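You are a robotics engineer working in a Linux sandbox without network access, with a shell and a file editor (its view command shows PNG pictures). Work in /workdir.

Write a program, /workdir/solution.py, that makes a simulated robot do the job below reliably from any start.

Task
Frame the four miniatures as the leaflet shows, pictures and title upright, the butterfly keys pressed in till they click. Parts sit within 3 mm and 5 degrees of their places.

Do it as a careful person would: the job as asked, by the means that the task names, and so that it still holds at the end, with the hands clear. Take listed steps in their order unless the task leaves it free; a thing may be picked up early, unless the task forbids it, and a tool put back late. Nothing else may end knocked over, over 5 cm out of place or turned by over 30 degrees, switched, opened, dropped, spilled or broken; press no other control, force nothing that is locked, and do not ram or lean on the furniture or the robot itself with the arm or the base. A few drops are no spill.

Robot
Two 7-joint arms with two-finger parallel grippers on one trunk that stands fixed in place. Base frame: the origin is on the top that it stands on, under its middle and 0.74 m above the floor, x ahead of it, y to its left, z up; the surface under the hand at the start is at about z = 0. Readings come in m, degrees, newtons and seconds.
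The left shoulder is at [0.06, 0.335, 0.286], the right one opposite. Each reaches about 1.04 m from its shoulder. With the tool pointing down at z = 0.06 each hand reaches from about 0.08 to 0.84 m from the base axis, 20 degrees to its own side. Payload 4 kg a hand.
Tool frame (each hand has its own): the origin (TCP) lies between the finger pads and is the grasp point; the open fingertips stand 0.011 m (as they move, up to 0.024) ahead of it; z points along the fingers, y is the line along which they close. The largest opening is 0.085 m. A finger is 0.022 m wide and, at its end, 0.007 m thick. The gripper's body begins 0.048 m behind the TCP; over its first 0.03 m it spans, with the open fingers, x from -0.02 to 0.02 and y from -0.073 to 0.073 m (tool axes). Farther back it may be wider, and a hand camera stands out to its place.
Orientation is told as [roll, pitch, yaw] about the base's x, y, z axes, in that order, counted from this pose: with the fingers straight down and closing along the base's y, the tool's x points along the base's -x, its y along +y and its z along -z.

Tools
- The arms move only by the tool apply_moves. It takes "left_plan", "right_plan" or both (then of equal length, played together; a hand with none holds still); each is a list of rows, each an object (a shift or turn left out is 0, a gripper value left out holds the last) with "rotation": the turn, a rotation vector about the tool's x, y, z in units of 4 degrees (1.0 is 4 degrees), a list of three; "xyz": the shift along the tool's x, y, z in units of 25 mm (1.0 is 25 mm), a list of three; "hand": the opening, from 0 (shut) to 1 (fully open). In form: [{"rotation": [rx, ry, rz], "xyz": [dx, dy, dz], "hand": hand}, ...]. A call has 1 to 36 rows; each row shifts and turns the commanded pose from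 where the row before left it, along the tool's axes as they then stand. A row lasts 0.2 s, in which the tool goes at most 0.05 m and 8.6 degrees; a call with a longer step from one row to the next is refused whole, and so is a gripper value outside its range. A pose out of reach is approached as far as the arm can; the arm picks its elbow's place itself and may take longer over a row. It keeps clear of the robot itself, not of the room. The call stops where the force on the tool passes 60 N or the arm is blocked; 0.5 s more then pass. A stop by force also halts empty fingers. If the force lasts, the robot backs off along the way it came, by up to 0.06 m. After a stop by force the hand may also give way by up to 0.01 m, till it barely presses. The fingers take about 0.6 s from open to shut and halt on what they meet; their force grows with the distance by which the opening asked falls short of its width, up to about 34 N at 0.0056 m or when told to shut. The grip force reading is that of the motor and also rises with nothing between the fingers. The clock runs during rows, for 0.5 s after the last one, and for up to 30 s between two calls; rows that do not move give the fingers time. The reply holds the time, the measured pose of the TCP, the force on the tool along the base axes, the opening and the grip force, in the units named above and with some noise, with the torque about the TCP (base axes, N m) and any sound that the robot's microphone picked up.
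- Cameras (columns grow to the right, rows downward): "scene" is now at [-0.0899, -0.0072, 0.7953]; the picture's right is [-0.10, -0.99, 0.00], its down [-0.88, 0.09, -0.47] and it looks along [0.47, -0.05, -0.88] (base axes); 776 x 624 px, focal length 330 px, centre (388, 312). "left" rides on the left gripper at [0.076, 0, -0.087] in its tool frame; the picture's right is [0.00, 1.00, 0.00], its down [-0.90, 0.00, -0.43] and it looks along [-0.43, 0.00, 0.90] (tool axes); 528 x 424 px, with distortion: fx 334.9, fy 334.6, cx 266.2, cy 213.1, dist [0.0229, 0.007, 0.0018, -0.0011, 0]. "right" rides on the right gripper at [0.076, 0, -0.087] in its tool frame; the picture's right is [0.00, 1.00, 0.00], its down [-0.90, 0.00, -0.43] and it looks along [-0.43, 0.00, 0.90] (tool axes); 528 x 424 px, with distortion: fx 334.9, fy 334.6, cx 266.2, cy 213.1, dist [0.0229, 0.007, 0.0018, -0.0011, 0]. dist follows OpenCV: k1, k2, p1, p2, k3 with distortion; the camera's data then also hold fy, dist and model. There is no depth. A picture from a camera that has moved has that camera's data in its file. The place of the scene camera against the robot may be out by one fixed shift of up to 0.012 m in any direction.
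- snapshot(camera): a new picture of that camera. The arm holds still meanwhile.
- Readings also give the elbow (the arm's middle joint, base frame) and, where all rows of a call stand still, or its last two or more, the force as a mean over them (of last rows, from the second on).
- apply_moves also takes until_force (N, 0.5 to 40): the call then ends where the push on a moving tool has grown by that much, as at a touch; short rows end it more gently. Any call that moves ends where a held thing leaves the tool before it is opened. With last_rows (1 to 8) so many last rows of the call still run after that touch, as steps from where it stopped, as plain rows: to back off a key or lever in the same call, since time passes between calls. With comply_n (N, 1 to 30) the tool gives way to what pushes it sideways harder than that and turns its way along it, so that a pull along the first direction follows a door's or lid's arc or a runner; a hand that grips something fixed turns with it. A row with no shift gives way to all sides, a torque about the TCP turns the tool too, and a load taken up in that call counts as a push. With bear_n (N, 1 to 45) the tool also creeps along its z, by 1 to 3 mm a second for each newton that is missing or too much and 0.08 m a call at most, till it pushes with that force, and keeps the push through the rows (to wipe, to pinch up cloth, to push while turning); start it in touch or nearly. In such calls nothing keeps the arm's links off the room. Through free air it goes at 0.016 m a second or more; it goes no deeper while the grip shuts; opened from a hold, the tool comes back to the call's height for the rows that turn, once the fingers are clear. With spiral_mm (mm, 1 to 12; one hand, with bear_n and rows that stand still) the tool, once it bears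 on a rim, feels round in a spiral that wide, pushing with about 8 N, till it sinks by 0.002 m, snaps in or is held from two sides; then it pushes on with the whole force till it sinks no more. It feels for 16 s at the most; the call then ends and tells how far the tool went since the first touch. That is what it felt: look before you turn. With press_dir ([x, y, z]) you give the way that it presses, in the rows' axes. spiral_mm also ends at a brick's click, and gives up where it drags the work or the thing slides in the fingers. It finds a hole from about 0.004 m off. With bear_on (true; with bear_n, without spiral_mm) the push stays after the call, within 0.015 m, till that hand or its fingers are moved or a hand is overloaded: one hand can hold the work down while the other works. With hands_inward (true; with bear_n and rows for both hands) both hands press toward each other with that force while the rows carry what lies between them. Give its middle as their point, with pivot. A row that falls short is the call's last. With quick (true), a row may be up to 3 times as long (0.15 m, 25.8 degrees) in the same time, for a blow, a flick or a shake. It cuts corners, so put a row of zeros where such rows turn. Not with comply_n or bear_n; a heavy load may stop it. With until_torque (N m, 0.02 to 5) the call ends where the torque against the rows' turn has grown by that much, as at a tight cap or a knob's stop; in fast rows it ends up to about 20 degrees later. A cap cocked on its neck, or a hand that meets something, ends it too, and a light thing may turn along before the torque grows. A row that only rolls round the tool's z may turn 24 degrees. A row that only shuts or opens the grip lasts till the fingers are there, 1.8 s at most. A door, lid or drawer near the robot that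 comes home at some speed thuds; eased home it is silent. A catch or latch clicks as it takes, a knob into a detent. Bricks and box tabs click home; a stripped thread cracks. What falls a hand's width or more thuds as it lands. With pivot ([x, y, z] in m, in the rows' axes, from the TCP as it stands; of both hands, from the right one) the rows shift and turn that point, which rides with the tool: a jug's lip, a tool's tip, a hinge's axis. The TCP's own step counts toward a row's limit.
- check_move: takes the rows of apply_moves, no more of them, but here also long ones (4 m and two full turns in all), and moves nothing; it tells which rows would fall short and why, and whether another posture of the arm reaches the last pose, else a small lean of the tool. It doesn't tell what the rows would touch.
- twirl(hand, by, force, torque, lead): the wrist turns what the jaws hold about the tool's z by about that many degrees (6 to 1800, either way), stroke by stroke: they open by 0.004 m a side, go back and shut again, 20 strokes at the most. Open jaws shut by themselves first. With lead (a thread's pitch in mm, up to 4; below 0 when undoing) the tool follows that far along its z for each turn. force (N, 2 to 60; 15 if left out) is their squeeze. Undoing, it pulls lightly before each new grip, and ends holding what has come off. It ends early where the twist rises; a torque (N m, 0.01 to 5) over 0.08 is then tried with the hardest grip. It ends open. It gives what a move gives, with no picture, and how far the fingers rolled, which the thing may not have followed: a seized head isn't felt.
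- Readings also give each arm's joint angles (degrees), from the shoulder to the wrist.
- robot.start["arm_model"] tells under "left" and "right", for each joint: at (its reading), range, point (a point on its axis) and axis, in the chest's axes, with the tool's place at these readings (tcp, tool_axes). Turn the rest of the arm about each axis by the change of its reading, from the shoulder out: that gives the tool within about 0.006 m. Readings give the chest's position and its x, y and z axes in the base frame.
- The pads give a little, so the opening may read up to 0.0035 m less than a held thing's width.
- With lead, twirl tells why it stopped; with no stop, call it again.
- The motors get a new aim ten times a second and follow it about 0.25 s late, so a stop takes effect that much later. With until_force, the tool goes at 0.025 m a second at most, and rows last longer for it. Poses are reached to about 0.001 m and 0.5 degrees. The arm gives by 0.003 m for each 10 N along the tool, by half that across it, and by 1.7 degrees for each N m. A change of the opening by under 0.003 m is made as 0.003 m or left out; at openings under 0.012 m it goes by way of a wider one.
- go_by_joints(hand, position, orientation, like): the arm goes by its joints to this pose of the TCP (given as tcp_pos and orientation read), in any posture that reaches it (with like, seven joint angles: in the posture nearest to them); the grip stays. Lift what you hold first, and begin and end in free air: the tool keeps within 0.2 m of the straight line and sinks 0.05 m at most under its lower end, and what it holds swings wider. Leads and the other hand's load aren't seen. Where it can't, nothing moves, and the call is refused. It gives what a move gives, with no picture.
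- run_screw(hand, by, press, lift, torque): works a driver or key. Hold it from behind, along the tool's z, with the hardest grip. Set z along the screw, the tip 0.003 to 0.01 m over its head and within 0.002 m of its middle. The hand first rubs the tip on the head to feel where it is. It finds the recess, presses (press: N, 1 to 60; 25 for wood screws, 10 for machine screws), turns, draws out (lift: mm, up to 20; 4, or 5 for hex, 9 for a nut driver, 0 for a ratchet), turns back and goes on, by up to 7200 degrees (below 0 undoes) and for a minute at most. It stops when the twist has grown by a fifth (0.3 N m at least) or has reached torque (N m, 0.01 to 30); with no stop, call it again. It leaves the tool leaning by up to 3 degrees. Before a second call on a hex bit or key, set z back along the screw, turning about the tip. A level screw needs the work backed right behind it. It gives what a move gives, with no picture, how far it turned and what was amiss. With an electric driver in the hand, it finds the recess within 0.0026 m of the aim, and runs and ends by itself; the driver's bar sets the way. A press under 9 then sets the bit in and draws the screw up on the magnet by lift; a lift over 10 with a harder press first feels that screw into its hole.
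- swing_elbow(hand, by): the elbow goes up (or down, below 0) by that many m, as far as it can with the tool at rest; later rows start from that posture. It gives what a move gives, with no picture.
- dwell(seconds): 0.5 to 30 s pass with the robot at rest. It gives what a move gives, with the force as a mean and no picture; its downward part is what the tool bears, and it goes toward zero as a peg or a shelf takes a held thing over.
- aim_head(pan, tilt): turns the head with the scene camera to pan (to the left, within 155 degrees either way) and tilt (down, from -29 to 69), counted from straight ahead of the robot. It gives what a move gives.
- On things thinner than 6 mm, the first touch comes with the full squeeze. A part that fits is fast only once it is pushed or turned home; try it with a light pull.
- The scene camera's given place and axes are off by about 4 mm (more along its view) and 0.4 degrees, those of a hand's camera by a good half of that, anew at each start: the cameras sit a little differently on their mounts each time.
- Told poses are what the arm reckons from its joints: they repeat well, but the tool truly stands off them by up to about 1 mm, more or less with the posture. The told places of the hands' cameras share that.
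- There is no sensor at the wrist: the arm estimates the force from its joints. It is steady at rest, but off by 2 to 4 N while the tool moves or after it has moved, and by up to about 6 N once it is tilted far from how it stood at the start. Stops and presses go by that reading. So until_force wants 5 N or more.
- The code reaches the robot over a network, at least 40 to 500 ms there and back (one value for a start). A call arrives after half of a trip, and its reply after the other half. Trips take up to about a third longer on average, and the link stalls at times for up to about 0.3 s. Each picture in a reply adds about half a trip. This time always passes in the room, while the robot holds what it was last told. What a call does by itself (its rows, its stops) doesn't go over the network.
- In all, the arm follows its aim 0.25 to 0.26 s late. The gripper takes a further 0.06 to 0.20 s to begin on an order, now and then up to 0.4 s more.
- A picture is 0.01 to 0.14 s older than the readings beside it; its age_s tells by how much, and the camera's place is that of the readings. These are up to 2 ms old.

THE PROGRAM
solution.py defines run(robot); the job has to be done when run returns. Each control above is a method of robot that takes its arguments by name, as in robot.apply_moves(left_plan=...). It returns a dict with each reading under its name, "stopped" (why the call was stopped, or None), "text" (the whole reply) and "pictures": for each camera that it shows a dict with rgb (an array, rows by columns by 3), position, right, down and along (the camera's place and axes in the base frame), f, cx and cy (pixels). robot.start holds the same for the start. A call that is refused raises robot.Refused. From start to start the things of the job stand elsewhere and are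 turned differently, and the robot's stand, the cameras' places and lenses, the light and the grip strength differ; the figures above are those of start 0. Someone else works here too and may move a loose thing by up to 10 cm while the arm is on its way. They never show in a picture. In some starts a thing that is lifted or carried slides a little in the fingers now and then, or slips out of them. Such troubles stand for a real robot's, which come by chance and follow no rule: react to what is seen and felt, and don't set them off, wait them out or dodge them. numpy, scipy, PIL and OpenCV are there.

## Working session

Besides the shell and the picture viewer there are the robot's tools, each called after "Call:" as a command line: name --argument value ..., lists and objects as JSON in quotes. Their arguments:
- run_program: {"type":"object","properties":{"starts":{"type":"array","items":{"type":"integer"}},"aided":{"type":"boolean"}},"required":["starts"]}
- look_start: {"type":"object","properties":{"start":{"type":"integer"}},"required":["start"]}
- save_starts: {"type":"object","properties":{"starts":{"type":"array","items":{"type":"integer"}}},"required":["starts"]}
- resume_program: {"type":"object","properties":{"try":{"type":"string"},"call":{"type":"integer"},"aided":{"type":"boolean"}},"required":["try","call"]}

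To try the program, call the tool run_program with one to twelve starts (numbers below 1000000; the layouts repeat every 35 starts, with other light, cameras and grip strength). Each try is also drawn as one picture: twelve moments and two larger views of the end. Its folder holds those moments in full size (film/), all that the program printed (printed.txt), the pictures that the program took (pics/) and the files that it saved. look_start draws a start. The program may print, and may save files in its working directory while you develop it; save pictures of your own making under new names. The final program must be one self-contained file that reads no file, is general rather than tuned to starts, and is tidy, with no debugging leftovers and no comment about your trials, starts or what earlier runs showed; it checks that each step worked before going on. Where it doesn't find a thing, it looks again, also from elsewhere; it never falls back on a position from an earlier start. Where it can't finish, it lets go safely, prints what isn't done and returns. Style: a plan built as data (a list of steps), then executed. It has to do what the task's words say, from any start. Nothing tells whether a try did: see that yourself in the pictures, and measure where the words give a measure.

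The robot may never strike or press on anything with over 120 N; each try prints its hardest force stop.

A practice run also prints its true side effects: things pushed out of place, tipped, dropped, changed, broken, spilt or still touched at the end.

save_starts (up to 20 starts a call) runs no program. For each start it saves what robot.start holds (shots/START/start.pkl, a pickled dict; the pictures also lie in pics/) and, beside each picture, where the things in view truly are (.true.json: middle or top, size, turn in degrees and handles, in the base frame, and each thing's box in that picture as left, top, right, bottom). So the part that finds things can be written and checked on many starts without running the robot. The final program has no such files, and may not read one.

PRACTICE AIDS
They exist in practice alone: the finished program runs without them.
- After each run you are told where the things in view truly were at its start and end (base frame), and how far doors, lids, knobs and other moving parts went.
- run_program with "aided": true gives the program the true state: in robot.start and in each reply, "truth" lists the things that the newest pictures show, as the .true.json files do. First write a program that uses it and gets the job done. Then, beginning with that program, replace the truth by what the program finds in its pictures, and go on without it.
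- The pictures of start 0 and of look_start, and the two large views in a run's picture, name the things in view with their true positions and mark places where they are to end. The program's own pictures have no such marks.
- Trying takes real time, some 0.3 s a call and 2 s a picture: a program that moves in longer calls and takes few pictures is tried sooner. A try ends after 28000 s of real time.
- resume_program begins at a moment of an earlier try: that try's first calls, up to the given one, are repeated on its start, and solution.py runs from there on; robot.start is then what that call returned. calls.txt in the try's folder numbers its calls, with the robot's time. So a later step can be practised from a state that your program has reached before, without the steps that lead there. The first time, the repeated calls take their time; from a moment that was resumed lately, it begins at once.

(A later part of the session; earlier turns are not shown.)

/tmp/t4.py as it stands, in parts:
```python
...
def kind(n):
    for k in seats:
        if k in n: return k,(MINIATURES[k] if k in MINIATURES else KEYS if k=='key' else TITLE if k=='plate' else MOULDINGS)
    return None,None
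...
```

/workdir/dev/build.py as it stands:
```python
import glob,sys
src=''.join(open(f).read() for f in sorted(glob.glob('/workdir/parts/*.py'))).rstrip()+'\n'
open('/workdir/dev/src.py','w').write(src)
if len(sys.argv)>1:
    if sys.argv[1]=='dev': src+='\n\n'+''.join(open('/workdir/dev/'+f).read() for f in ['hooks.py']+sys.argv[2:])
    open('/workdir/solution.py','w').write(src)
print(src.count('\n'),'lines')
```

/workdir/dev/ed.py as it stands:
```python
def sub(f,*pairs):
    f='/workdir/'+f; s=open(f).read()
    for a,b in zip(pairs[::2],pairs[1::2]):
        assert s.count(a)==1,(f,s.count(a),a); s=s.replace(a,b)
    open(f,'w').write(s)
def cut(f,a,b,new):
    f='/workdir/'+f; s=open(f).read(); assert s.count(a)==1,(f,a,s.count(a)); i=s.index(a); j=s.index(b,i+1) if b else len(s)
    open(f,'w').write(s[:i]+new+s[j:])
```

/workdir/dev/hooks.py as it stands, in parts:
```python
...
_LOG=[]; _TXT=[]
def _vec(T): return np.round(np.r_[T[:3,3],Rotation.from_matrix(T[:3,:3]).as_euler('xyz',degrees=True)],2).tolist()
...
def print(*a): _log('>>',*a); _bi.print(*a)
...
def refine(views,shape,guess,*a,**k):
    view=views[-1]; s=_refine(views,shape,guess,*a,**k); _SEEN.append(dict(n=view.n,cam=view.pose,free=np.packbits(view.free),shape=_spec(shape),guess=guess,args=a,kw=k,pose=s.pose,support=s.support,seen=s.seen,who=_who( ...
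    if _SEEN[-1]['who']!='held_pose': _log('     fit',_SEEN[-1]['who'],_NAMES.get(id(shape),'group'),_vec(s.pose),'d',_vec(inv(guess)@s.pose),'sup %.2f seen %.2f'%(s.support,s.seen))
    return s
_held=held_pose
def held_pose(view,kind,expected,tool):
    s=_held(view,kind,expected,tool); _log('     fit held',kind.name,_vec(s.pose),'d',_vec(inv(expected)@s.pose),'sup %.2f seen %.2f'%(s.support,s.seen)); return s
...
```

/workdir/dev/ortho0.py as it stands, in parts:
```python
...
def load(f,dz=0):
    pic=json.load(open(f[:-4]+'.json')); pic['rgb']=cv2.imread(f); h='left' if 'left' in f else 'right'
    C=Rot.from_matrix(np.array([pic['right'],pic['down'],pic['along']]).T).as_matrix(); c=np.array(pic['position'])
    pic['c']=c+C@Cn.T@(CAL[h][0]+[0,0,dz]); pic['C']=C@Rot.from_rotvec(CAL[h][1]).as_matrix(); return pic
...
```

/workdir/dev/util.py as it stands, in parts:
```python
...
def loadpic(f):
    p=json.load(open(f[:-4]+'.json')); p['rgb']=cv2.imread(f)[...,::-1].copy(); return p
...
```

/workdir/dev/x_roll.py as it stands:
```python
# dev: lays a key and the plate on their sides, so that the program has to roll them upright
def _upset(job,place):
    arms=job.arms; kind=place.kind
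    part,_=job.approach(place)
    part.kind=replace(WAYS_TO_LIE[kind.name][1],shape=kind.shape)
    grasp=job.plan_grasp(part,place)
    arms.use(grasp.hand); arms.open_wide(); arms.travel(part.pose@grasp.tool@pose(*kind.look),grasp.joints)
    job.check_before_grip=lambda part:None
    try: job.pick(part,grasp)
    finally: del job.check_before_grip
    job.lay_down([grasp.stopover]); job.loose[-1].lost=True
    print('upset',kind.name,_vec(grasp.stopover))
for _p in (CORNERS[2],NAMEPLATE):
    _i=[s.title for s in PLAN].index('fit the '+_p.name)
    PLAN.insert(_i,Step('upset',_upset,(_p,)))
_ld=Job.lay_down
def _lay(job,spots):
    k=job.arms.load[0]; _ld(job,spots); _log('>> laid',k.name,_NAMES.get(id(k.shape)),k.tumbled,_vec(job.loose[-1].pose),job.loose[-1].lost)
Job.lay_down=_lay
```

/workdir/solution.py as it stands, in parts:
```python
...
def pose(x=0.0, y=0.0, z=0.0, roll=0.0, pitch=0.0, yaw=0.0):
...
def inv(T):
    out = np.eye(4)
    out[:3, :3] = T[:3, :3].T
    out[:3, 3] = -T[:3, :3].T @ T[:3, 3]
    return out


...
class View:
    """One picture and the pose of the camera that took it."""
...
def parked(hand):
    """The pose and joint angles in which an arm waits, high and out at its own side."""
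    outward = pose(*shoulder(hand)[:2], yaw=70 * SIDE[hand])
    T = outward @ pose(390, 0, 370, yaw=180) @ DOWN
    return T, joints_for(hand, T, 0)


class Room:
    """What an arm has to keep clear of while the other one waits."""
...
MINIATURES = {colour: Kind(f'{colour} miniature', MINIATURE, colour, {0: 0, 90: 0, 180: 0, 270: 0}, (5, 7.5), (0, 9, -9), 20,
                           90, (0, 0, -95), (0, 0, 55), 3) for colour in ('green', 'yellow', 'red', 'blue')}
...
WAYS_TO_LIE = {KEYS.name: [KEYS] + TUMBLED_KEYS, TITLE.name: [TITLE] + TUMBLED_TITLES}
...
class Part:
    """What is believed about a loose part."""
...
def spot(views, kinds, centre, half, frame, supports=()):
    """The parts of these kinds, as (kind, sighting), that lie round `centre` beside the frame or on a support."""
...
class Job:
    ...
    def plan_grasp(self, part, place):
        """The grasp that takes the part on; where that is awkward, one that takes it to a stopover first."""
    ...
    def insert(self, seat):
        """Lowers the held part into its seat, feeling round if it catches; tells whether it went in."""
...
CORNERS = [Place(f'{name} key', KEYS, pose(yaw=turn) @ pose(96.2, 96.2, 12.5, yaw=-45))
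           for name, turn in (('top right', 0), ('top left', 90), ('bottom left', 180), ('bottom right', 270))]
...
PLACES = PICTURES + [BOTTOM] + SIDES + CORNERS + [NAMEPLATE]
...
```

Call:
run_program --starts '[11,13,14,15,16,17,18,19]' --aided true

```text
start 11: the program ran to its end; ended at 151 s after 45 calls; force stops 0; side effects: none; picture: runs/014_start11/film.png
truly, at the start (base frame, m): green miniature painting middle [0.194, -0.092, 0.006], turned 174.0 degrees; yellow miniature painting middle [0.501, -0.469, 0.006], turned 79.0 degrees; red miniature painting middle [0.408, -0.569, 0.006], turned 149.0 degrees; blue miniature painting middle [0.479, -0.031, 0.006], turned -161.0 degrees; pinned moulding middle [0.191, -0.674, 0.016], turned -176.0 degrees; moulding middle [0.223, 0.037, 0.011], turned 177.0 degrees; moulding middle [0.21, -0.45, 0.011], turned -180.0 degrees; moulding middle [0.132, 0.147, 0.011], turned 25.0 degrees; title plate middle [0.466, -0.682, 0.005], turned 165.0 degrees; butterfly key middle [0.317, -0.114, 0.007], turned -16.0 degrees; butterfly key middle [0.404, 0.082, 0.007], turned 57.0 degrees; butterfly key middle [0.162, -0.018, 0.007], turned 5.0 degrees; butterfly key middle [0.359, -0.049, 0.007], turned 166.0 degrees; leaflet middle [0.657, -0.243, 0.133], turned -89.0 degrees; sketchbook middle [0.355, -0.825, 0.009], turned -95.0 degrees; masking tape roll middle [0.675, -0.84, 0.012], turned -90.0 degrees
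truly, at the end (base frame, m): green miniature painting middle [0.216, -0.07, 0.006], turned 0.0 degrees; yellow miniature painting middle [0.501, -0.469, 0.006], turned 79.0 degrees; red miniature painting middle [0.408, -0.569, 0.006], turned 149.0 degrees; blue miniature painting middle [0.479, -0.031, 0.006], turned -161.0 degrees; pinned moulding middle [0.191, -0.674, 0.016], turned -176.0 degrees; moulding middle [0.223, 0.037, 0.011], turned 177.0 degrees; moulding middle [0.21, -0.45, 0.011], turned -180.0 degrees; moulding middle [0.132, 0.147, 0.011], turned 25.0 degrees; title plate middle [0.466, -0.682, 0.005], turned 165.0 degrees; butterfly key middle [0.317, -0.114, 0.007], turned -16.0 degrees; butterfly key middle [0.404, 0.082, 0.007], turned 57.0 degrees; butterfly key middle [0.162, -0.018, 0.007], turned 5.0 degrees; butterfly key middle [0.359, -0.049, 0.007], turned 166.0 degrees; sketchbook middle [0.355, -0.825, 0.009], turned -95.0 degrees
Not done: fit the green miniature; fit the yellow miniature; fit the red miniature; fit the blue miniature; fit the pinned moulding; fit the right moulding; fit the top moulding; fit the left moulding; fit the top right key; press the top right key; fit the top left key; press the top left key; upset; fit the bottom left key; press the bottom left key; fit the bottom right key; press the bottom right key; upset; fit the title plate; look over the frame
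CRASH AttributeError("'NoneType' object has no attribute 'pose'") [(1425, 'measure'), (1649, 'held_pose'), (1063, 'held_pose'), (1060, 'likelihood')]
calls 45 sim 150.4 real 189

start 13: the program ran to its end; ended at 120 s after 39 calls; force stops 0; side effects: none; picture: runs/014_start13/film.png
truly, at the start (base frame, m): green miniature painting middle [0.32, -0.075, 0.006], turned -87.0 degrees; yellow miniature painting middle [0.234, -0.437, 0.006], turned 78.0 degrees; red miniature painting middle [0.499, -0.46, 0.006], turned 138.0 degrees; blue miniature painting middle [0.499, -0.089, 0.006], turned -8.0 degrees; pinned moulding middle [0.179, -0.663, 0.016], turned -166.0 degrees; moulding middle [0.401, 0.055, 0.011], turned 11.0 degrees; moulding middle [0.193, -0.52, 0.011], turned 174.0 degrees; moulding middle [0.441, 0.16, 0.011], turned -5.0 degrees; title plate middle [0.464, -0.583, 0.005], turned -114.0 degrees; butterfly key middle [0.155, -0.154, 0.007], turned -146.0 degrees; butterfly key middle [0.155, -0.062, 0.007], turned -145.0 degrees; butterfly key middle [0.561, -0.018, 0.007], turned 8.0 degrees; butterfly key middle [0.137, -0.009, 0.007], turned 105.0 degrees; sketchbook middle [0.355, -0.825, 0.009], turned -95.0 degrees; frame back middle [0.345, -0.27, 0.015], turned -90.0 degrees; leaflet middle [0.666, -0.311, 0.133], turned -89.0 degrees
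truly, at the end (base frame, m): green miniature painting middle [0.394, -0.07, 0.006], turned 0.0 degrees; yellow miniature painting middle [0.234, -0.437, 0.006], turned 78.0 degrees; red miniature painting middle [0.499, -0.46, 0.006], turned 138.0 degrees; blue miniature painting middle [0.499, -0.089, 0.006], turned -8.0 degrees; pinned moulding middle [0.179, -0.663, 0.016], turned -166.0 degrees; moulding middle [0.401, 0.055, 0.011], turned 11.0 degrees; moulding middle [0.193, -0.52, 0.011], turned 174.0 degrees; moulding middle [0.441, 0.16, 0.011], turned -5.0 degrees; title plate middle [0.464, -0.583, 0.005], turned -114.0 degrees; butterfly key middle [0.155, -0.154, 0.007], turned -146.0 degrees; butterfly key middle [0.155, -0.062, 0.007], turned -145.0 degrees; butterfly key middle [0.561, -0.018, 0.007], turned 8.0 degrees; butterfly key middle [0.137, -0.009, 0.007], turned 105.0 degrees; sketchbook middle [0.355, -0.825, 0.009], turned -95.0 degrees
Not done: fit the green miniature; fit the yellow miniature; fit the red miniature; fit the blue miniature; fit the pinned moulding; fit the right moulding; fit the top moulding; fit the left moulding; fit the top right key; press the top right key; fit the top left key; press the top left key; upset; fit the bottom left key; press the bottom left key; fit the bottom right key; press the bottom right key; upset; fit the title plate; look over the frame
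CRASH AttributeError("'NoneType' object has no attribute 'pose'") [(1425, 'measure'), (1649, 'held_pose'), (1063, 'held_pose'), (1060, 'likelihood')]
calls 39 sim 120.1 real 156

start 14: the program ran to its end; ended at 126 s after 38 calls; force stops 0; side effects: none; picture: runs/014_start14/film.png
truly, at the start (base frame, m): green miniature painting middle [0.141, 0.095, 0.006], turned -99.0 degrees; yellow miniature painting middle [0.48, -0.276, 0.006], turned -133.0 degrees; red miniature painting middle [0.288, -0.312, 0.006], turned 162.0 degrees; blue miniature painting middle [0.503, 0.104, 0.006], turned -140.0 degrees; pinned moulding middle [0.327, -0.494, 0.016], turned 7.0 degrees; moulding middle [0.411, 0.186, 0.011], turned 4.0 degrees; moulding middle [0.298, -0.387, 0.011], turned -5.0 degrees; moulding middle [0.246, 0.349, 0.011], turned 160.0 degrees; title plate middle [0.594, -0.38, 0.005], turned 146.0 degrees; butterfly key middle [0.521, -0.175, 0.007], turned 155.0 degrees; butterfly key middle [0.195, -0.032, 0.007], turned -78.0 degrees; butterfly key middle [0.258, -0.224, 0.007], turned 156.0 degrees; butterfly key middle [0.217, 0.186, 0.007], turned -94.0 degrees; leaflet middle [0.669, -0.07, 0.133], turned -90.0 degrees; frame back middle [0.345, -0.07, 0.015], turned -90.0 degrees
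truly, at the end (base frame, m): green miniature painting middle [0.26, 0.25, 0.006], turned 0.0 degrees; yellow miniature painting middle [0.48, -0.276, 0.006], turned -133.0 degrees; red miniature painting middle [0.288, -0.312, 0.006], turned 162.0 degrees; blue miniature painting middle [0.503, 0.104, 0.006], turned -140.0 degrees; pinned moulding middle [0.327, -0.494, 0.016], turned 7.0 degrees; moulding middle [0.481, 0.248, 0.011], turned 6.0 degrees; moulding middle [0.298, -0.387, 0.011], turned -5.0 degrees; moulding middle [0.246, 0.349, 0.011], turned 160.0 degrees; title plate middle [0.594, -0.38, 0.005], turned 146.0 degrees; butterfly key middle [0.521, -0.175, 0.007], turned 155.0 degrees; butterfly key middle [0.195, -0.032, 0.007], turned -78.0 degrees; butterfly key middle [0.258, -0.224, 0.007], turned 156.0 degrees; butterfly key middle [0.217, 0.186, 0.007], turned -94.0 degrees; sketchbook middle [0.355, -0.625, 0.009], turned -95.0 degrees; shut pencil case middle [0.365, 0.485, 0.017], turned -82.0 degrees
Not done: fit the green miniature; fit the yellow miniature; fit the red miniature; fit the blue miniature; fit the pinned moulding; fit the right moulding; fit the top moulding; fit the left moulding; fit the top right key; press the top right key; fit the top left key; press the top left key; upset; fit the bottom left key; press the bottom left key; fit the bottom right key; press the bottom right key; upset; fit the title plate; look over the frame
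CRASH AttributeError("'NoneType' object has no attribute 'pose'") [(1425, 'measure'), (1649, 'held_pose'), (1063, 'held_pose'), (1060, 'likelihood')]
calls 38 sim 125.7 real 161

start 15: the program ran to its end; ended at 116 s after 41 calls; force stops 0; side effects: none; picture: runs/014_start15/film.png
truly, at the start (base frame, m): green miniature painting middle [0.174, 0.042, 0.006], turned 54.0 degrees; yellow miniature painting middle [0.449, -0.073, 0.006], turned 31.0 degrees; red miniature painting middle [0.345, -0.084, 0.006], turned 87.0 degrees; blue miniature painting middle [0.506, 0.306, 0.006], turned 52.0 degrees; pinned moulding middle [0.352, -0.293, 0.016], turned 0.0 degrees; moulding middle [0.381, 0.421, 0.011], turned -3.0 degrees; moulding middle [0.306, -0.189, 0.011], turned -10.0 degrees; moulding middle [0.288, 0.556, 0.011], turned -22.0 degrees; title plate middle [0.566, -0.187, 0.005], turned -59.0 degrees; butterfly key middle [0.185, 0.329, 0.007], turned -84.0 degrees; butterfly key middle [0.165, 0.151, 0.007], turned 124.0 degrees; butterfly key middle [0.492, 0.017, 0.007], turned -81.0 degrees; butterfly key middle [0.344, 0.352, 0.007], turned -80.0 degrees; frame back middle [0.345, 0.13, 0.015], turned -90.0 degrees; shut pencil case middle [0.365, 0.685, 0.017], turned -82.0 degrees; leaflet middle [0.667, 0.125, 0.133], turned -92.0 degrees
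truly, at the end (base frame, m): green miniature painting middle [0.259, 0.33, 0.006], turned 0.0 degrees; yellow miniature painting middle [0.449, -0.073, 0.006], turned 31.0 degrees; red miniature painting middle [0.345, -0.084, 0.006], turned 87.0 degrees; blue miniature painting middle [0.506, 0.306, 0.006], turned 52.0 degrees; pinned moulding middle [0.352, -0.293, 0.016], turned 0.0 degrees; moulding middle [0.381, 0.421, 0.011], turned -3.0 degrees; moulding middle [0.306, -0.189, 0.011], turned -10.0 degrees; moulding middle [0.288, 0.556, 0.011], turned -22.0 degrees; title plate middle [0.566, -0.187, 0.005], turned -59.0 degrees; butterfly key middle [0.185, 0.329, 0.007], turned -84.0 degrees; butterfly key middle [0.165, 0.151, 0.007], turned 124.0 degrees; butterfly key middle [0.492, 0.017, 0.007], turned -81.0 degrees; butterfly key middle [0.344, 0.352, 0.007], turned -80.0 degrees; shut pencil case middle [0.365, 0.685, 0.017], turned -82.0 degrees; sketchbook middle [0.355, -0.765, 0.009], turned -85.0 degrees
Not done: fit the green miniature; fit the yellow miniature; fit the red miniature; fit the blue miniature; fit the pinned moulding; fit the right moulding; fit the top moulding; fit the left moulding; fit the top right key; press the top right key; fit the top left key; press the top left key; upset; fit the bottom left key; press the bottom left key; fit the bottom right key; press the bottom right key; upset; fit the title plate; look over the frame
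CRASH AttributeError("'NoneType' object has no attribute 'pose'") [(1425, 'measure'), (1649, 'held_pose'), (1063, 'held_pose'), (1060, 'likelihood')]
calls 41 sim 116.1 real 147

start 16: the program ran to its end; ended at 135 s after 46 calls; force stops 0; side effects: none; picture: runs/014_start16/film.png
truly, at the start (base frame, m): green miniature painting middle [0.241, 0.394, 0.006], turned -7.0 degrees; yellow miniature painting middle [0.52, 0.3, 0.006], turned -161.0 degrees; red miniature painting middle [0.506, 0.082, 0.006], turned 2.0 degrees; blue miniature painting middle [0.449, 0.517, 0.006], turned 158.0 degrees; pinned moulding middle [0.4, -0.184, 0.016], turned 1.0 degrees; moulding middle [0.078, 0.494, 0.011], turned -172.0 degrees; moulding middle [0.198, -0.059, 0.011], turned 139.0 degrees; moulding middle [0.444, 0.645, 0.011], turned -14.0 degrees; title plate middle [0.534, -0.084, 0.005], turned -77.0 degrees; butterfly key middle [0.513, 0.379, 0.007], turned 75.0 degrees; butterfly key middle [0.122, 0.179, 0.007], turned 161.0 degrees; butterfly key middle [0.147, 0.119, 0.007], turned -138.0 degrees; butterfly key middle [0.351, 0.458, 0.007], turned 44.0 degrees; frame back middle [0.345, 0.23, 0.015], turned -90.0 degrees; leaflet middle [0.669, 0.23, 0.133], turned -90.0 degrees; sketchbook middle [0.355, -0.325, 0.009], turned -95.0 degrees
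truly, at the end (base frame, m): green miniature painting middle [0.215, 0.432, 0.006], turned 0.0 degrees; yellow miniature painting middle [0.52, 0.3, 0.006], turned -161.0 degrees; red miniature painting middle [0.506, 0.082, 0.006], turned 2.0 degrees; blue miniature painting middle [0.449, 0.517, 0.006], turned 158.0 degrees; pinned moulding middle [0.4, -0.184, 0.016], turned 1.0 degrees; moulding middle [0.078, 0.494, 0.011], turned -172.0 degrees; moulding middle [0.198, -0.059, 0.011], turned 139.0 degrees; moulding middle [0.444, 0.645, 0.011], turned -14.0 degrees; title plate middle [0.534, -0.084, 0.005], turned -77.0 degrees; butterfly key middle [0.513, 0.379, 0.007], turned 75.0 degrees; butterfly key middle [0.122, 0.179, 0.007], turned 161.0 degrees; butterfly key middle [0.147, 0.119, 0.007], turned -138.0 degrees; butterfly key middle [0.351, 0.458, 0.007], turned 44.0 degrees; sketchbook middle [0.355, -0.665, 0.009], turned -85.0 degrees; shut pencil case middle [0.365, 0.785, 0.017], turned -82.0 degrees
Not done: fit the green miniature; fit the yellow miniature; fit the red miniature; fit the blue miniature; fit the pinned moulding; fit the right moulding; fit the top moulding; fit the left moulding; fit the top right key; press the top right key; fit the top left key; press the top left key; upset; fit the bottom left key; press the bottom left key; fit the bottom right key; press the bottom right key; upset; fit the title plate; look over the frame
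CRASH AttributeError("'NoneType' object has no attribute 'pose'") [(1425, 'measure'), (1649, 'held_pose'), (1063, 'held_pose'), (1060, 'likelihood')]
calls 46 sim 135.0 real 167

start 17: the program ran to its end; ended at 133 s after 37 calls; force stops 0; side effects: none; picture: runs/014_start17/film.png
truly, at the start (base frame, m): green miniature painting middle [0.126, 0.0, 0.006], turned 133.0 degrees; yellow miniature painting middle [0.296, -0.285, 0.006], turned -58.0 degrees; red miniature painting middle [0.514, -0.004, 0.006], turned -106.0 degrees; blue miniature painting middle [0.292, 0.38, 0.006], turned 18.0 degrees; pinned moulding middle [0.635, -0.445, 0.016], turned 51.0 degrees; moulding middle [0.391, 0.207, 0.011], turned 25.0 degrees; moulding middle [0.346, -0.422, 0.011], turned 22.0 degrees; moulding middle [0.335, 0.305, 0.011], turned 0.0 degrees; title plate middle [0.397, -0.289, 0.005], turned -115.0 degrees; butterfly key middle [0.322, 0.099, 0.007], turned 26.0 degrees; butterfly key middle [0.244, 0.095, 0.007], turned 133.0 degrees; butterfly key middle [0.117, 0.179, 0.007], turned -162.0 degrees; butterfly key middle [0.403, 0.111, 0.007], turned 178.0 degrees; frame back middle [0.345, -0.07, 0.015], turned -90.0 degrees; leaflet middle [0.671, -0.064, 0.133], turned -90.0 degrees; shut pencil case middle [0.365, 0.485, 0.017], turned -82.0 degrees
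truly, at the end (base frame, m): green miniature painting middle [0.485, 0.13, 0.006], turned 0.0 degrees; yellow miniature painting middle [0.296, -0.285, 0.006], turned -58.0 degrees; red miniature painting middle [0.514, -0.004, 0.006], turned -106.0 degrees; blue miniature painting middle [0.292, 0.38, 0.006], turned 18.0 degrees; pinned moulding middle [0.635, -0.445, 0.016], turned 51.0 degrees; moulding middle [0.391, 0.207, 0.011], turned 25.0 degrees; moulding middle [0.346, -0.422, 0.011], turned 22.0 degrees; moulding middle [0.335, 0.305, 0.011], turned 0.0 degrees; title plate middle [0.397, -0.289, 0.005], turned -115.0 degrees; butterfly key middle [0.322, 0.099, 0.007], turned 26.0 degrees; butterfly key middle [0.244, 0.095, 0.007], turned 133.0 degrees; butterfly key middle [0.117, 0.179, 0.007], turned -162.0 degrees; butterfly key middle [0.403, 0.111, 0.007], turned 178.0 degrees; sketchbook middle [0.355, -0.625, 0.009], turned -95.0 degrees; shut pencil case middle [0.365, 0.485, 0.017], turned -82.0 degrees
Not done: fit the green miniature; fit the yellow miniature; fit the red miniature; fit the blue miniature; fit the pinned moulding; fit the right moulding; fit the top moulding; fit the left moulding; fit the top right key; press the top right key; fit the top left key; press the top left key; upset; fit the bottom left key; press the bottom left key; fit the bottom right key; press the bottom right key; upset; fit the title plate; look over the frame
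CRASH AttributeError("'NoneType' object has no attribute 'pose'") [(1425, 'measure'), (1649, 'held_pose'), (1063, 'held_pose'), (1060, 'likelihood')]
calls 37 sim 132.7 real 169

start 18: the program ran to its end; ended at 128 s after 43 calls; force stops 0; side effects: none; picture: runs/014_start18/film.png
truly, at the start (base frame, m): green miniature painting middle [0.574, 0.217, 0.006], turned -107.0 degrees; yellow miniature painting middle [0.513, -0.016, 0.006], turned 21.0 degrees; red miniature painting middle [0.526, -0.384, 0.006], turned -135.0 degrees; blue miniature painting middle [0.479, 0.168, 0.006], turned -87.0 degrees; pinned moulding middle [0.207, -0.444, 0.016], turned -7.0 degrees; moulding middle [0.332, 0.231, 0.011], turned 0.0 degrees; moulding middle [0.437, -0.257, 0.011], turned -157.0 degrees; moulding middle [0.295, 0.387, 0.011], turned -177.0 degrees; title plate middle [0.18, -0.154, 0.005], turned 96.0 degrees; butterfly key middle [0.317, 0.095, 0.007], turned -151.0 degrees; butterfly key middle [0.346, 0.16, 0.007], turned 36.0 degrees; butterfly key middle [0.438, 0.078, 0.007], turned -3.0 degrees; frame back middle [0.345, -0.07, 0.015], turned -90.0 degrees; leaflet middle [0.669, -0.07, 0.133], turned -90.0 degrees; shut pencil case middle [0.365, 0.485, 0.017], turned -82.0 degrees; brush tin middle [0.688, 0.517, 0.101], turned -90.0 degrees
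truly, at the end (base frame, m): green miniature painting middle [0.26, -0.271, 0.006], turned 0.0 degrees; yellow miniature painting middle [0.513, -0.016, 0.006], turned 21.0 degrees; red miniature painting middle [0.526, -0.384, 0.006], turned -135.0 degrees; blue miniature painting middle [0.479, 0.168, 0.006], turned -87.0 degrees; pinned moulding middle [0.207, -0.444, 0.016], turned -7.0 degrees; moulding middle [0.332, 0.231, 0.011], turned 0.0 degrees; moulding middle [0.437, -0.257, 0.011], turned -157.0 degrees; moulding middle [0.295, 0.387, 0.011], turned -177.0 degrees; title plate middle [0.18, -0.154, 0.005], turned 96.0 degrees; butterfly key middle [0.317, 0.095, 0.007], turned -151.0 degrees; butterfly key middle [0.346, 0.16, 0.007], turned 36.0 degrees; butterfly key middle [0.438, 0.078, 0.007], turned -3.0 degrees; sketchbook middle [0.355, -0.625, 0.009], turned -95.0 degrees; shut pencil case middle [0.365, 0.485, 0.017], turned -82.0 degrees
Not done: fit the green miniature; fit the yellow miniature; fit the red miniature; fit the blue miniature; fit the pinned moulding; fit the right moulding; fit the top moulding; fit the left moulding; fit the top right key; press the top right key; fit the top left key; press the top left key; upset; fit the bottom left key; press the bottom left key; fit the bottom right key; press the bottom right key; upset; fit the title plate; look over the frame
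CRASH AttributeError("'NoneType' object has no attribute 'pose'") [(1425, 'measure'), (1649, 'held_pose'), (1063, 'held_pose'), (1060, 'likelihood')]
calls 43 sim 128.0 real 155

start 19: the program ran to its end; ended at 115 s after 36 calls; force stops 0; side effects: none; picture: runs/014_start19/film.png
truly, at the start (base frame, m): green miniature painting middle [0.378, 0.146, 0.006], turned 157.0 degrees; yellow miniature painting middle [0.198, -0.271, 0.006], turned -1.0 degrees; red miniature painting middle [0.498, -0.281, 0.006], turned -48.0 degrees; blue miniature painting middle [0.483, 0.2, 0.006], turned 102.0 degrees; pinned moulding middle [0.347, -0.345, 0.016], turned 111.0 degrees; moulding middle [0.269, 0.247, 0.011], turned 2.0 degrees; moulding middle [0.602, -0.461, 0.011], turned 103.0 degrees; moulding middle [0.338, 0.325, 0.011], turned -9.0 degrees; title plate middle [0.505, -0.044, 0.005], turned 124.0 degrees; butterfly key middle [0.211, 0.19, 0.007], turned -153.0 degrees; butterfly key middle [0.483, 0.128, 0.007], turned 28.0 degrees; butterfly key middle [0.112, 0.222, 0.007], turned -48.0 degrees; butterfly key middle [0.279, 0.13, 0.007], turned -3.0 degrees; frame back middle [0.345, -0.07, 0.015], turned -90.0 degrees; leaflet middle [0.669, -0.07, 0.133], turned -90.0 degrees; shut pencil case middle [0.365, 0.485, 0.017], turned -82.0 degrees
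truly, at the end (base frame, m): green miniature painting middle [0.395, 0.102, 0.006], turned 29.0 degrees; yellow miniature painting middle [0.198, -0.271, 0.006], turned -1.0 degrees; red miniature painting middle [0.498, -0.281, 0.006], turned -48.0 degrees; blue miniature painting middle [0.483, 0.2, 0.006], turned 102.0 degrees; pinned moulding middle [0.347, -0.345, 0.016], turned 111.0 degrees; moulding middle [0.269, 0.247, 0.011], turned 2.0 degrees; moulding middle [0.602, -0.461, 0.011], turned 103.0 degrees; moulding middle [0.338, 0.325, 0.011], turned -9.0 degrees; title plate middle [0.505, -0.044, 0.005], turned 124.0 degrees; butterfly key middle [0.211, 0.19, 0.007], turned -153.0 degrees; butterfly key middle [0.483, 0.128, 0.007], turned 28.0 degrees; butterfly key middle [0.112, 0.222, 0.007], turned -48.0 degrees; butterfly key middle [0.279, 0.13, 0.007], turned -3.0 degrees; sketchbook middle [0.355, -0.625, 0.009], turned -95.0 degrees; shut pencil case middle [0.365, 0.485, 0.017], turned -82.0 degrees
stand clear: the green miniature slipped out of the fingers
Not done: fit the green miniature; fit the yellow miniature; fit the red miniature; fit the blue miniature; fit the pinned moulding; fit the right moulding; fit the top moulding; fit the left moulding; fit the top right key; press the top right key; fit the top left key; press the top left key; upset; fit the bottom left key; press the bottom left key; fit the bottom right key; press the bottom right key; upset; fit the title plate; look over the frame
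CRASH AttributeError("'NoneType' object has no attribute 'pose'") [(1425, 'measure'), (1649, 'held_pose'), (1063, 'held_pose'), (1060, 'likelihood')]
calls 36 sim 114.4 real 147
```

```bash
cd /workdir; python3 - <<'E'
import sys; sys.path.insert(0,'dev')
from ed import *
sub('dev/hooks.py',"'d',_vec(inv(guess)@s.pose),'sup %.2f seen %.2f'%(s.support,s.seen)); return s\n","'d',_vec(inv(guess)@s.pose),'sup %.2f seen %.2f'%(s.support,s.seen))\n    return s\n")
E
cat > dev/smoke.py <<'E'
import sys; sys.path.insert(0,'/workdir'); sys.path.insert(0,'/workdir/dev')
import pickle,numpy as np, solution as Z, util
rows=pickle.load(open('/tmp/held.pkl','rb'))
if hasattr(Z,'_LOG'): Z._LOG.append((1,'x',{},{}))
for name,kind in(('MOULDING',Z.MOULDINGS),('PLATE',Z.TITLE),('KEY',Z.KEYS),('MINIATURE',Z.MINIATURES['red'])):
    r=[r for r in rows if r['name']==name][0]
    v=Z.View(util.loadpic(r['file']),r['cam']); Z.held_pose(v,kind,r['expected'],r['tool'])
    Z.spot([v,v],Z.WAYS_TO_LIE.get(kind.name,[kind]),r['expected'][:2,3],30,[],[(Z.BOARD,Z.pose(345,-70))])
if hasattr(Z,'_LOG'): pickle.dumps(Z._SEEN); print(len(Z._SEEN),{f['who'] for f in Z._SEEN}); print(Z._TXT[0])
# undefined names
import ast,builtins,symtable
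src=open('/workdir/solution.py').read()
def walk(t):
    for s in t.get_symbols():
        if s.is_global() and s.is_referenced() and not hasattr(Z,s.get_name()) and not hasattr(builtins,s.get_name()): print('UNDEFINED',s.get_name(),t.get_name())
    for c in t.get_children(): walk(c)
walk(symtable.symtable(src,'s','exec'))
# the planner for tumbled parts
job=Z.Job.__new__(Z.Job); B=Z.pose(345,-70,15,yaw=-90)
job.arms=type('A',(),dict(room=Z.Room(B,Z.pose(600,-70,yaw=-90)),joints={h:Z.parked(h)[1] for h in Z.HANDS},hand=None))()
job.filled=Z.PLACES[:8]; job.failed=[]
import time
for place in (Z.CORNERS[0],Z.NAMEPLATE):
    for k in Z.WAYS_TO_LIE[place.kind.name][1:]:
        for T in (Z.pose(190,-126,yaw=75),Z.pose(420,200,yaw=10)):
            p=Z.Part(k,T); job.loose=[p]; t=time.time(); g=job.plan_grasp(p,place)
            print(k.name,k.shape.height,g.hand,'cost %.0f'%g.cost,util.vec(g.stopover).round(),'%.1fs'%(time.time()-t))
E
python3 dev/build.py dev x_roll.py; python3 dev/smoke.py
```

```text
1678 lines
138 {'held_pose', 'right_face', 'resting', 'spot'}
     fit held moulding [298.33, -58.6, 61.39, 0.19, -0.16, -90.01] d [2.68, -0.07, -1.59, -0.01, -0.06, -0.11] sup 0.78 seen 0.58
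UNDEFINED side top
UNDEFINED x top
UNDEFINED colour top
UNDEFINED shape top
UNDEFINED tips top
UNDEFINED kind top
UNDEFINED y top
UNDEFINED name top
UNDEFINED turn top
UNDEFINED k top
UNDEFINED v top
UNDEFINED s top
butterfly key 13 left cost 21 [ 170. -276.    5.   70.    0. -180.] 0.1s
butterfly key 13 left cost 18 [440. 216.   5.  70.   0.   0.] 0.0s
butterfly key 12.4 left cost 20 [ 170. -316.    6.   70.    0. -180.] 0.2s
butterfly key 12.4 left cost 18 [440. 216.   6.  70.   0.   0.] 0.0s
butterfly key 22 left cost 16 [ 160. -270.    6.   70.    0.   90.] 0.1s
butterfly key 22 left cost 18 [440. 220.   6.  70.   0.   0.] 0.0s
title plate 9 left cost 20 [ 215. -314.    8.   70.    0. -180.] 0.1s
title plate 9 left cost 18 [440. 214.   8.  70.   0.   0.] 0.0s
title plate 18 left cost 20 [ 215. -318.    4.   70.    0. -180.] 0.1s
title plate 18 left cost 18 [440. 218.   4.  70.   0.   0.] 0.0s
```

```bash
cd /workdir && ls runs | tail -5 && wc -l solution.py parts/*.py && cat dev/x_roll.py
```

```text
014_start15
014_start16
014_start17
014_start18
014_start19
  1678 solution.py
    83 parts/a_geometry.py
   118 parts/b_shapes.py
   207 parts/c_vision.py
   196 parts/d_arms.py
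   148 parts/e_kinds.py
   175 parts/f_motion.py
   140 parts/g_telling.py
   536 parts/h_job.py
  3281 total
# dev: lays a key and the plate on their sides, so that the program has to roll them upright
def _upset(job,place):
    arms=job.arms; kind=place.kind
    part,_=job.approach(place)
    part.kind=replace(WAYS_TO_LIE[kind.name][1],shape=kind.shape)
    grasp=job.plan_grasp(part,place)
    arms.use(grasp.hand); arms.open_wide(); arms.travel(part.pose@grasp.tool@pose(*kind.look),grasp.joints)
    job.check_before_grip=lambda part:None
    try: job.pick(part,grasp)
    finally: del job.check_before_grip
    job.lay_down([grasp.stopover]); job.loose[-1].lost=True
    print('upset',kind.name,_vec(grasp.stopover))
for _p in (CORNERS[2],NAMEPLATE):
    _i=[s.title for s in PLAN].index('fit the '+_p.name)
    PLAN.insert(_i,Step('upset',_upset,(_p,)))
_ld=Job.lay_down
def _lay(job,spots):
    k=job.arms.load[0]; _ld(job,spots); _log('>> laid',k.name,_NAMES.get(id(k.shape)),k.tumbled,_vec(job.loose[-1].pose),job.loose[-1].lost)
Job.lay_down=_lay
```

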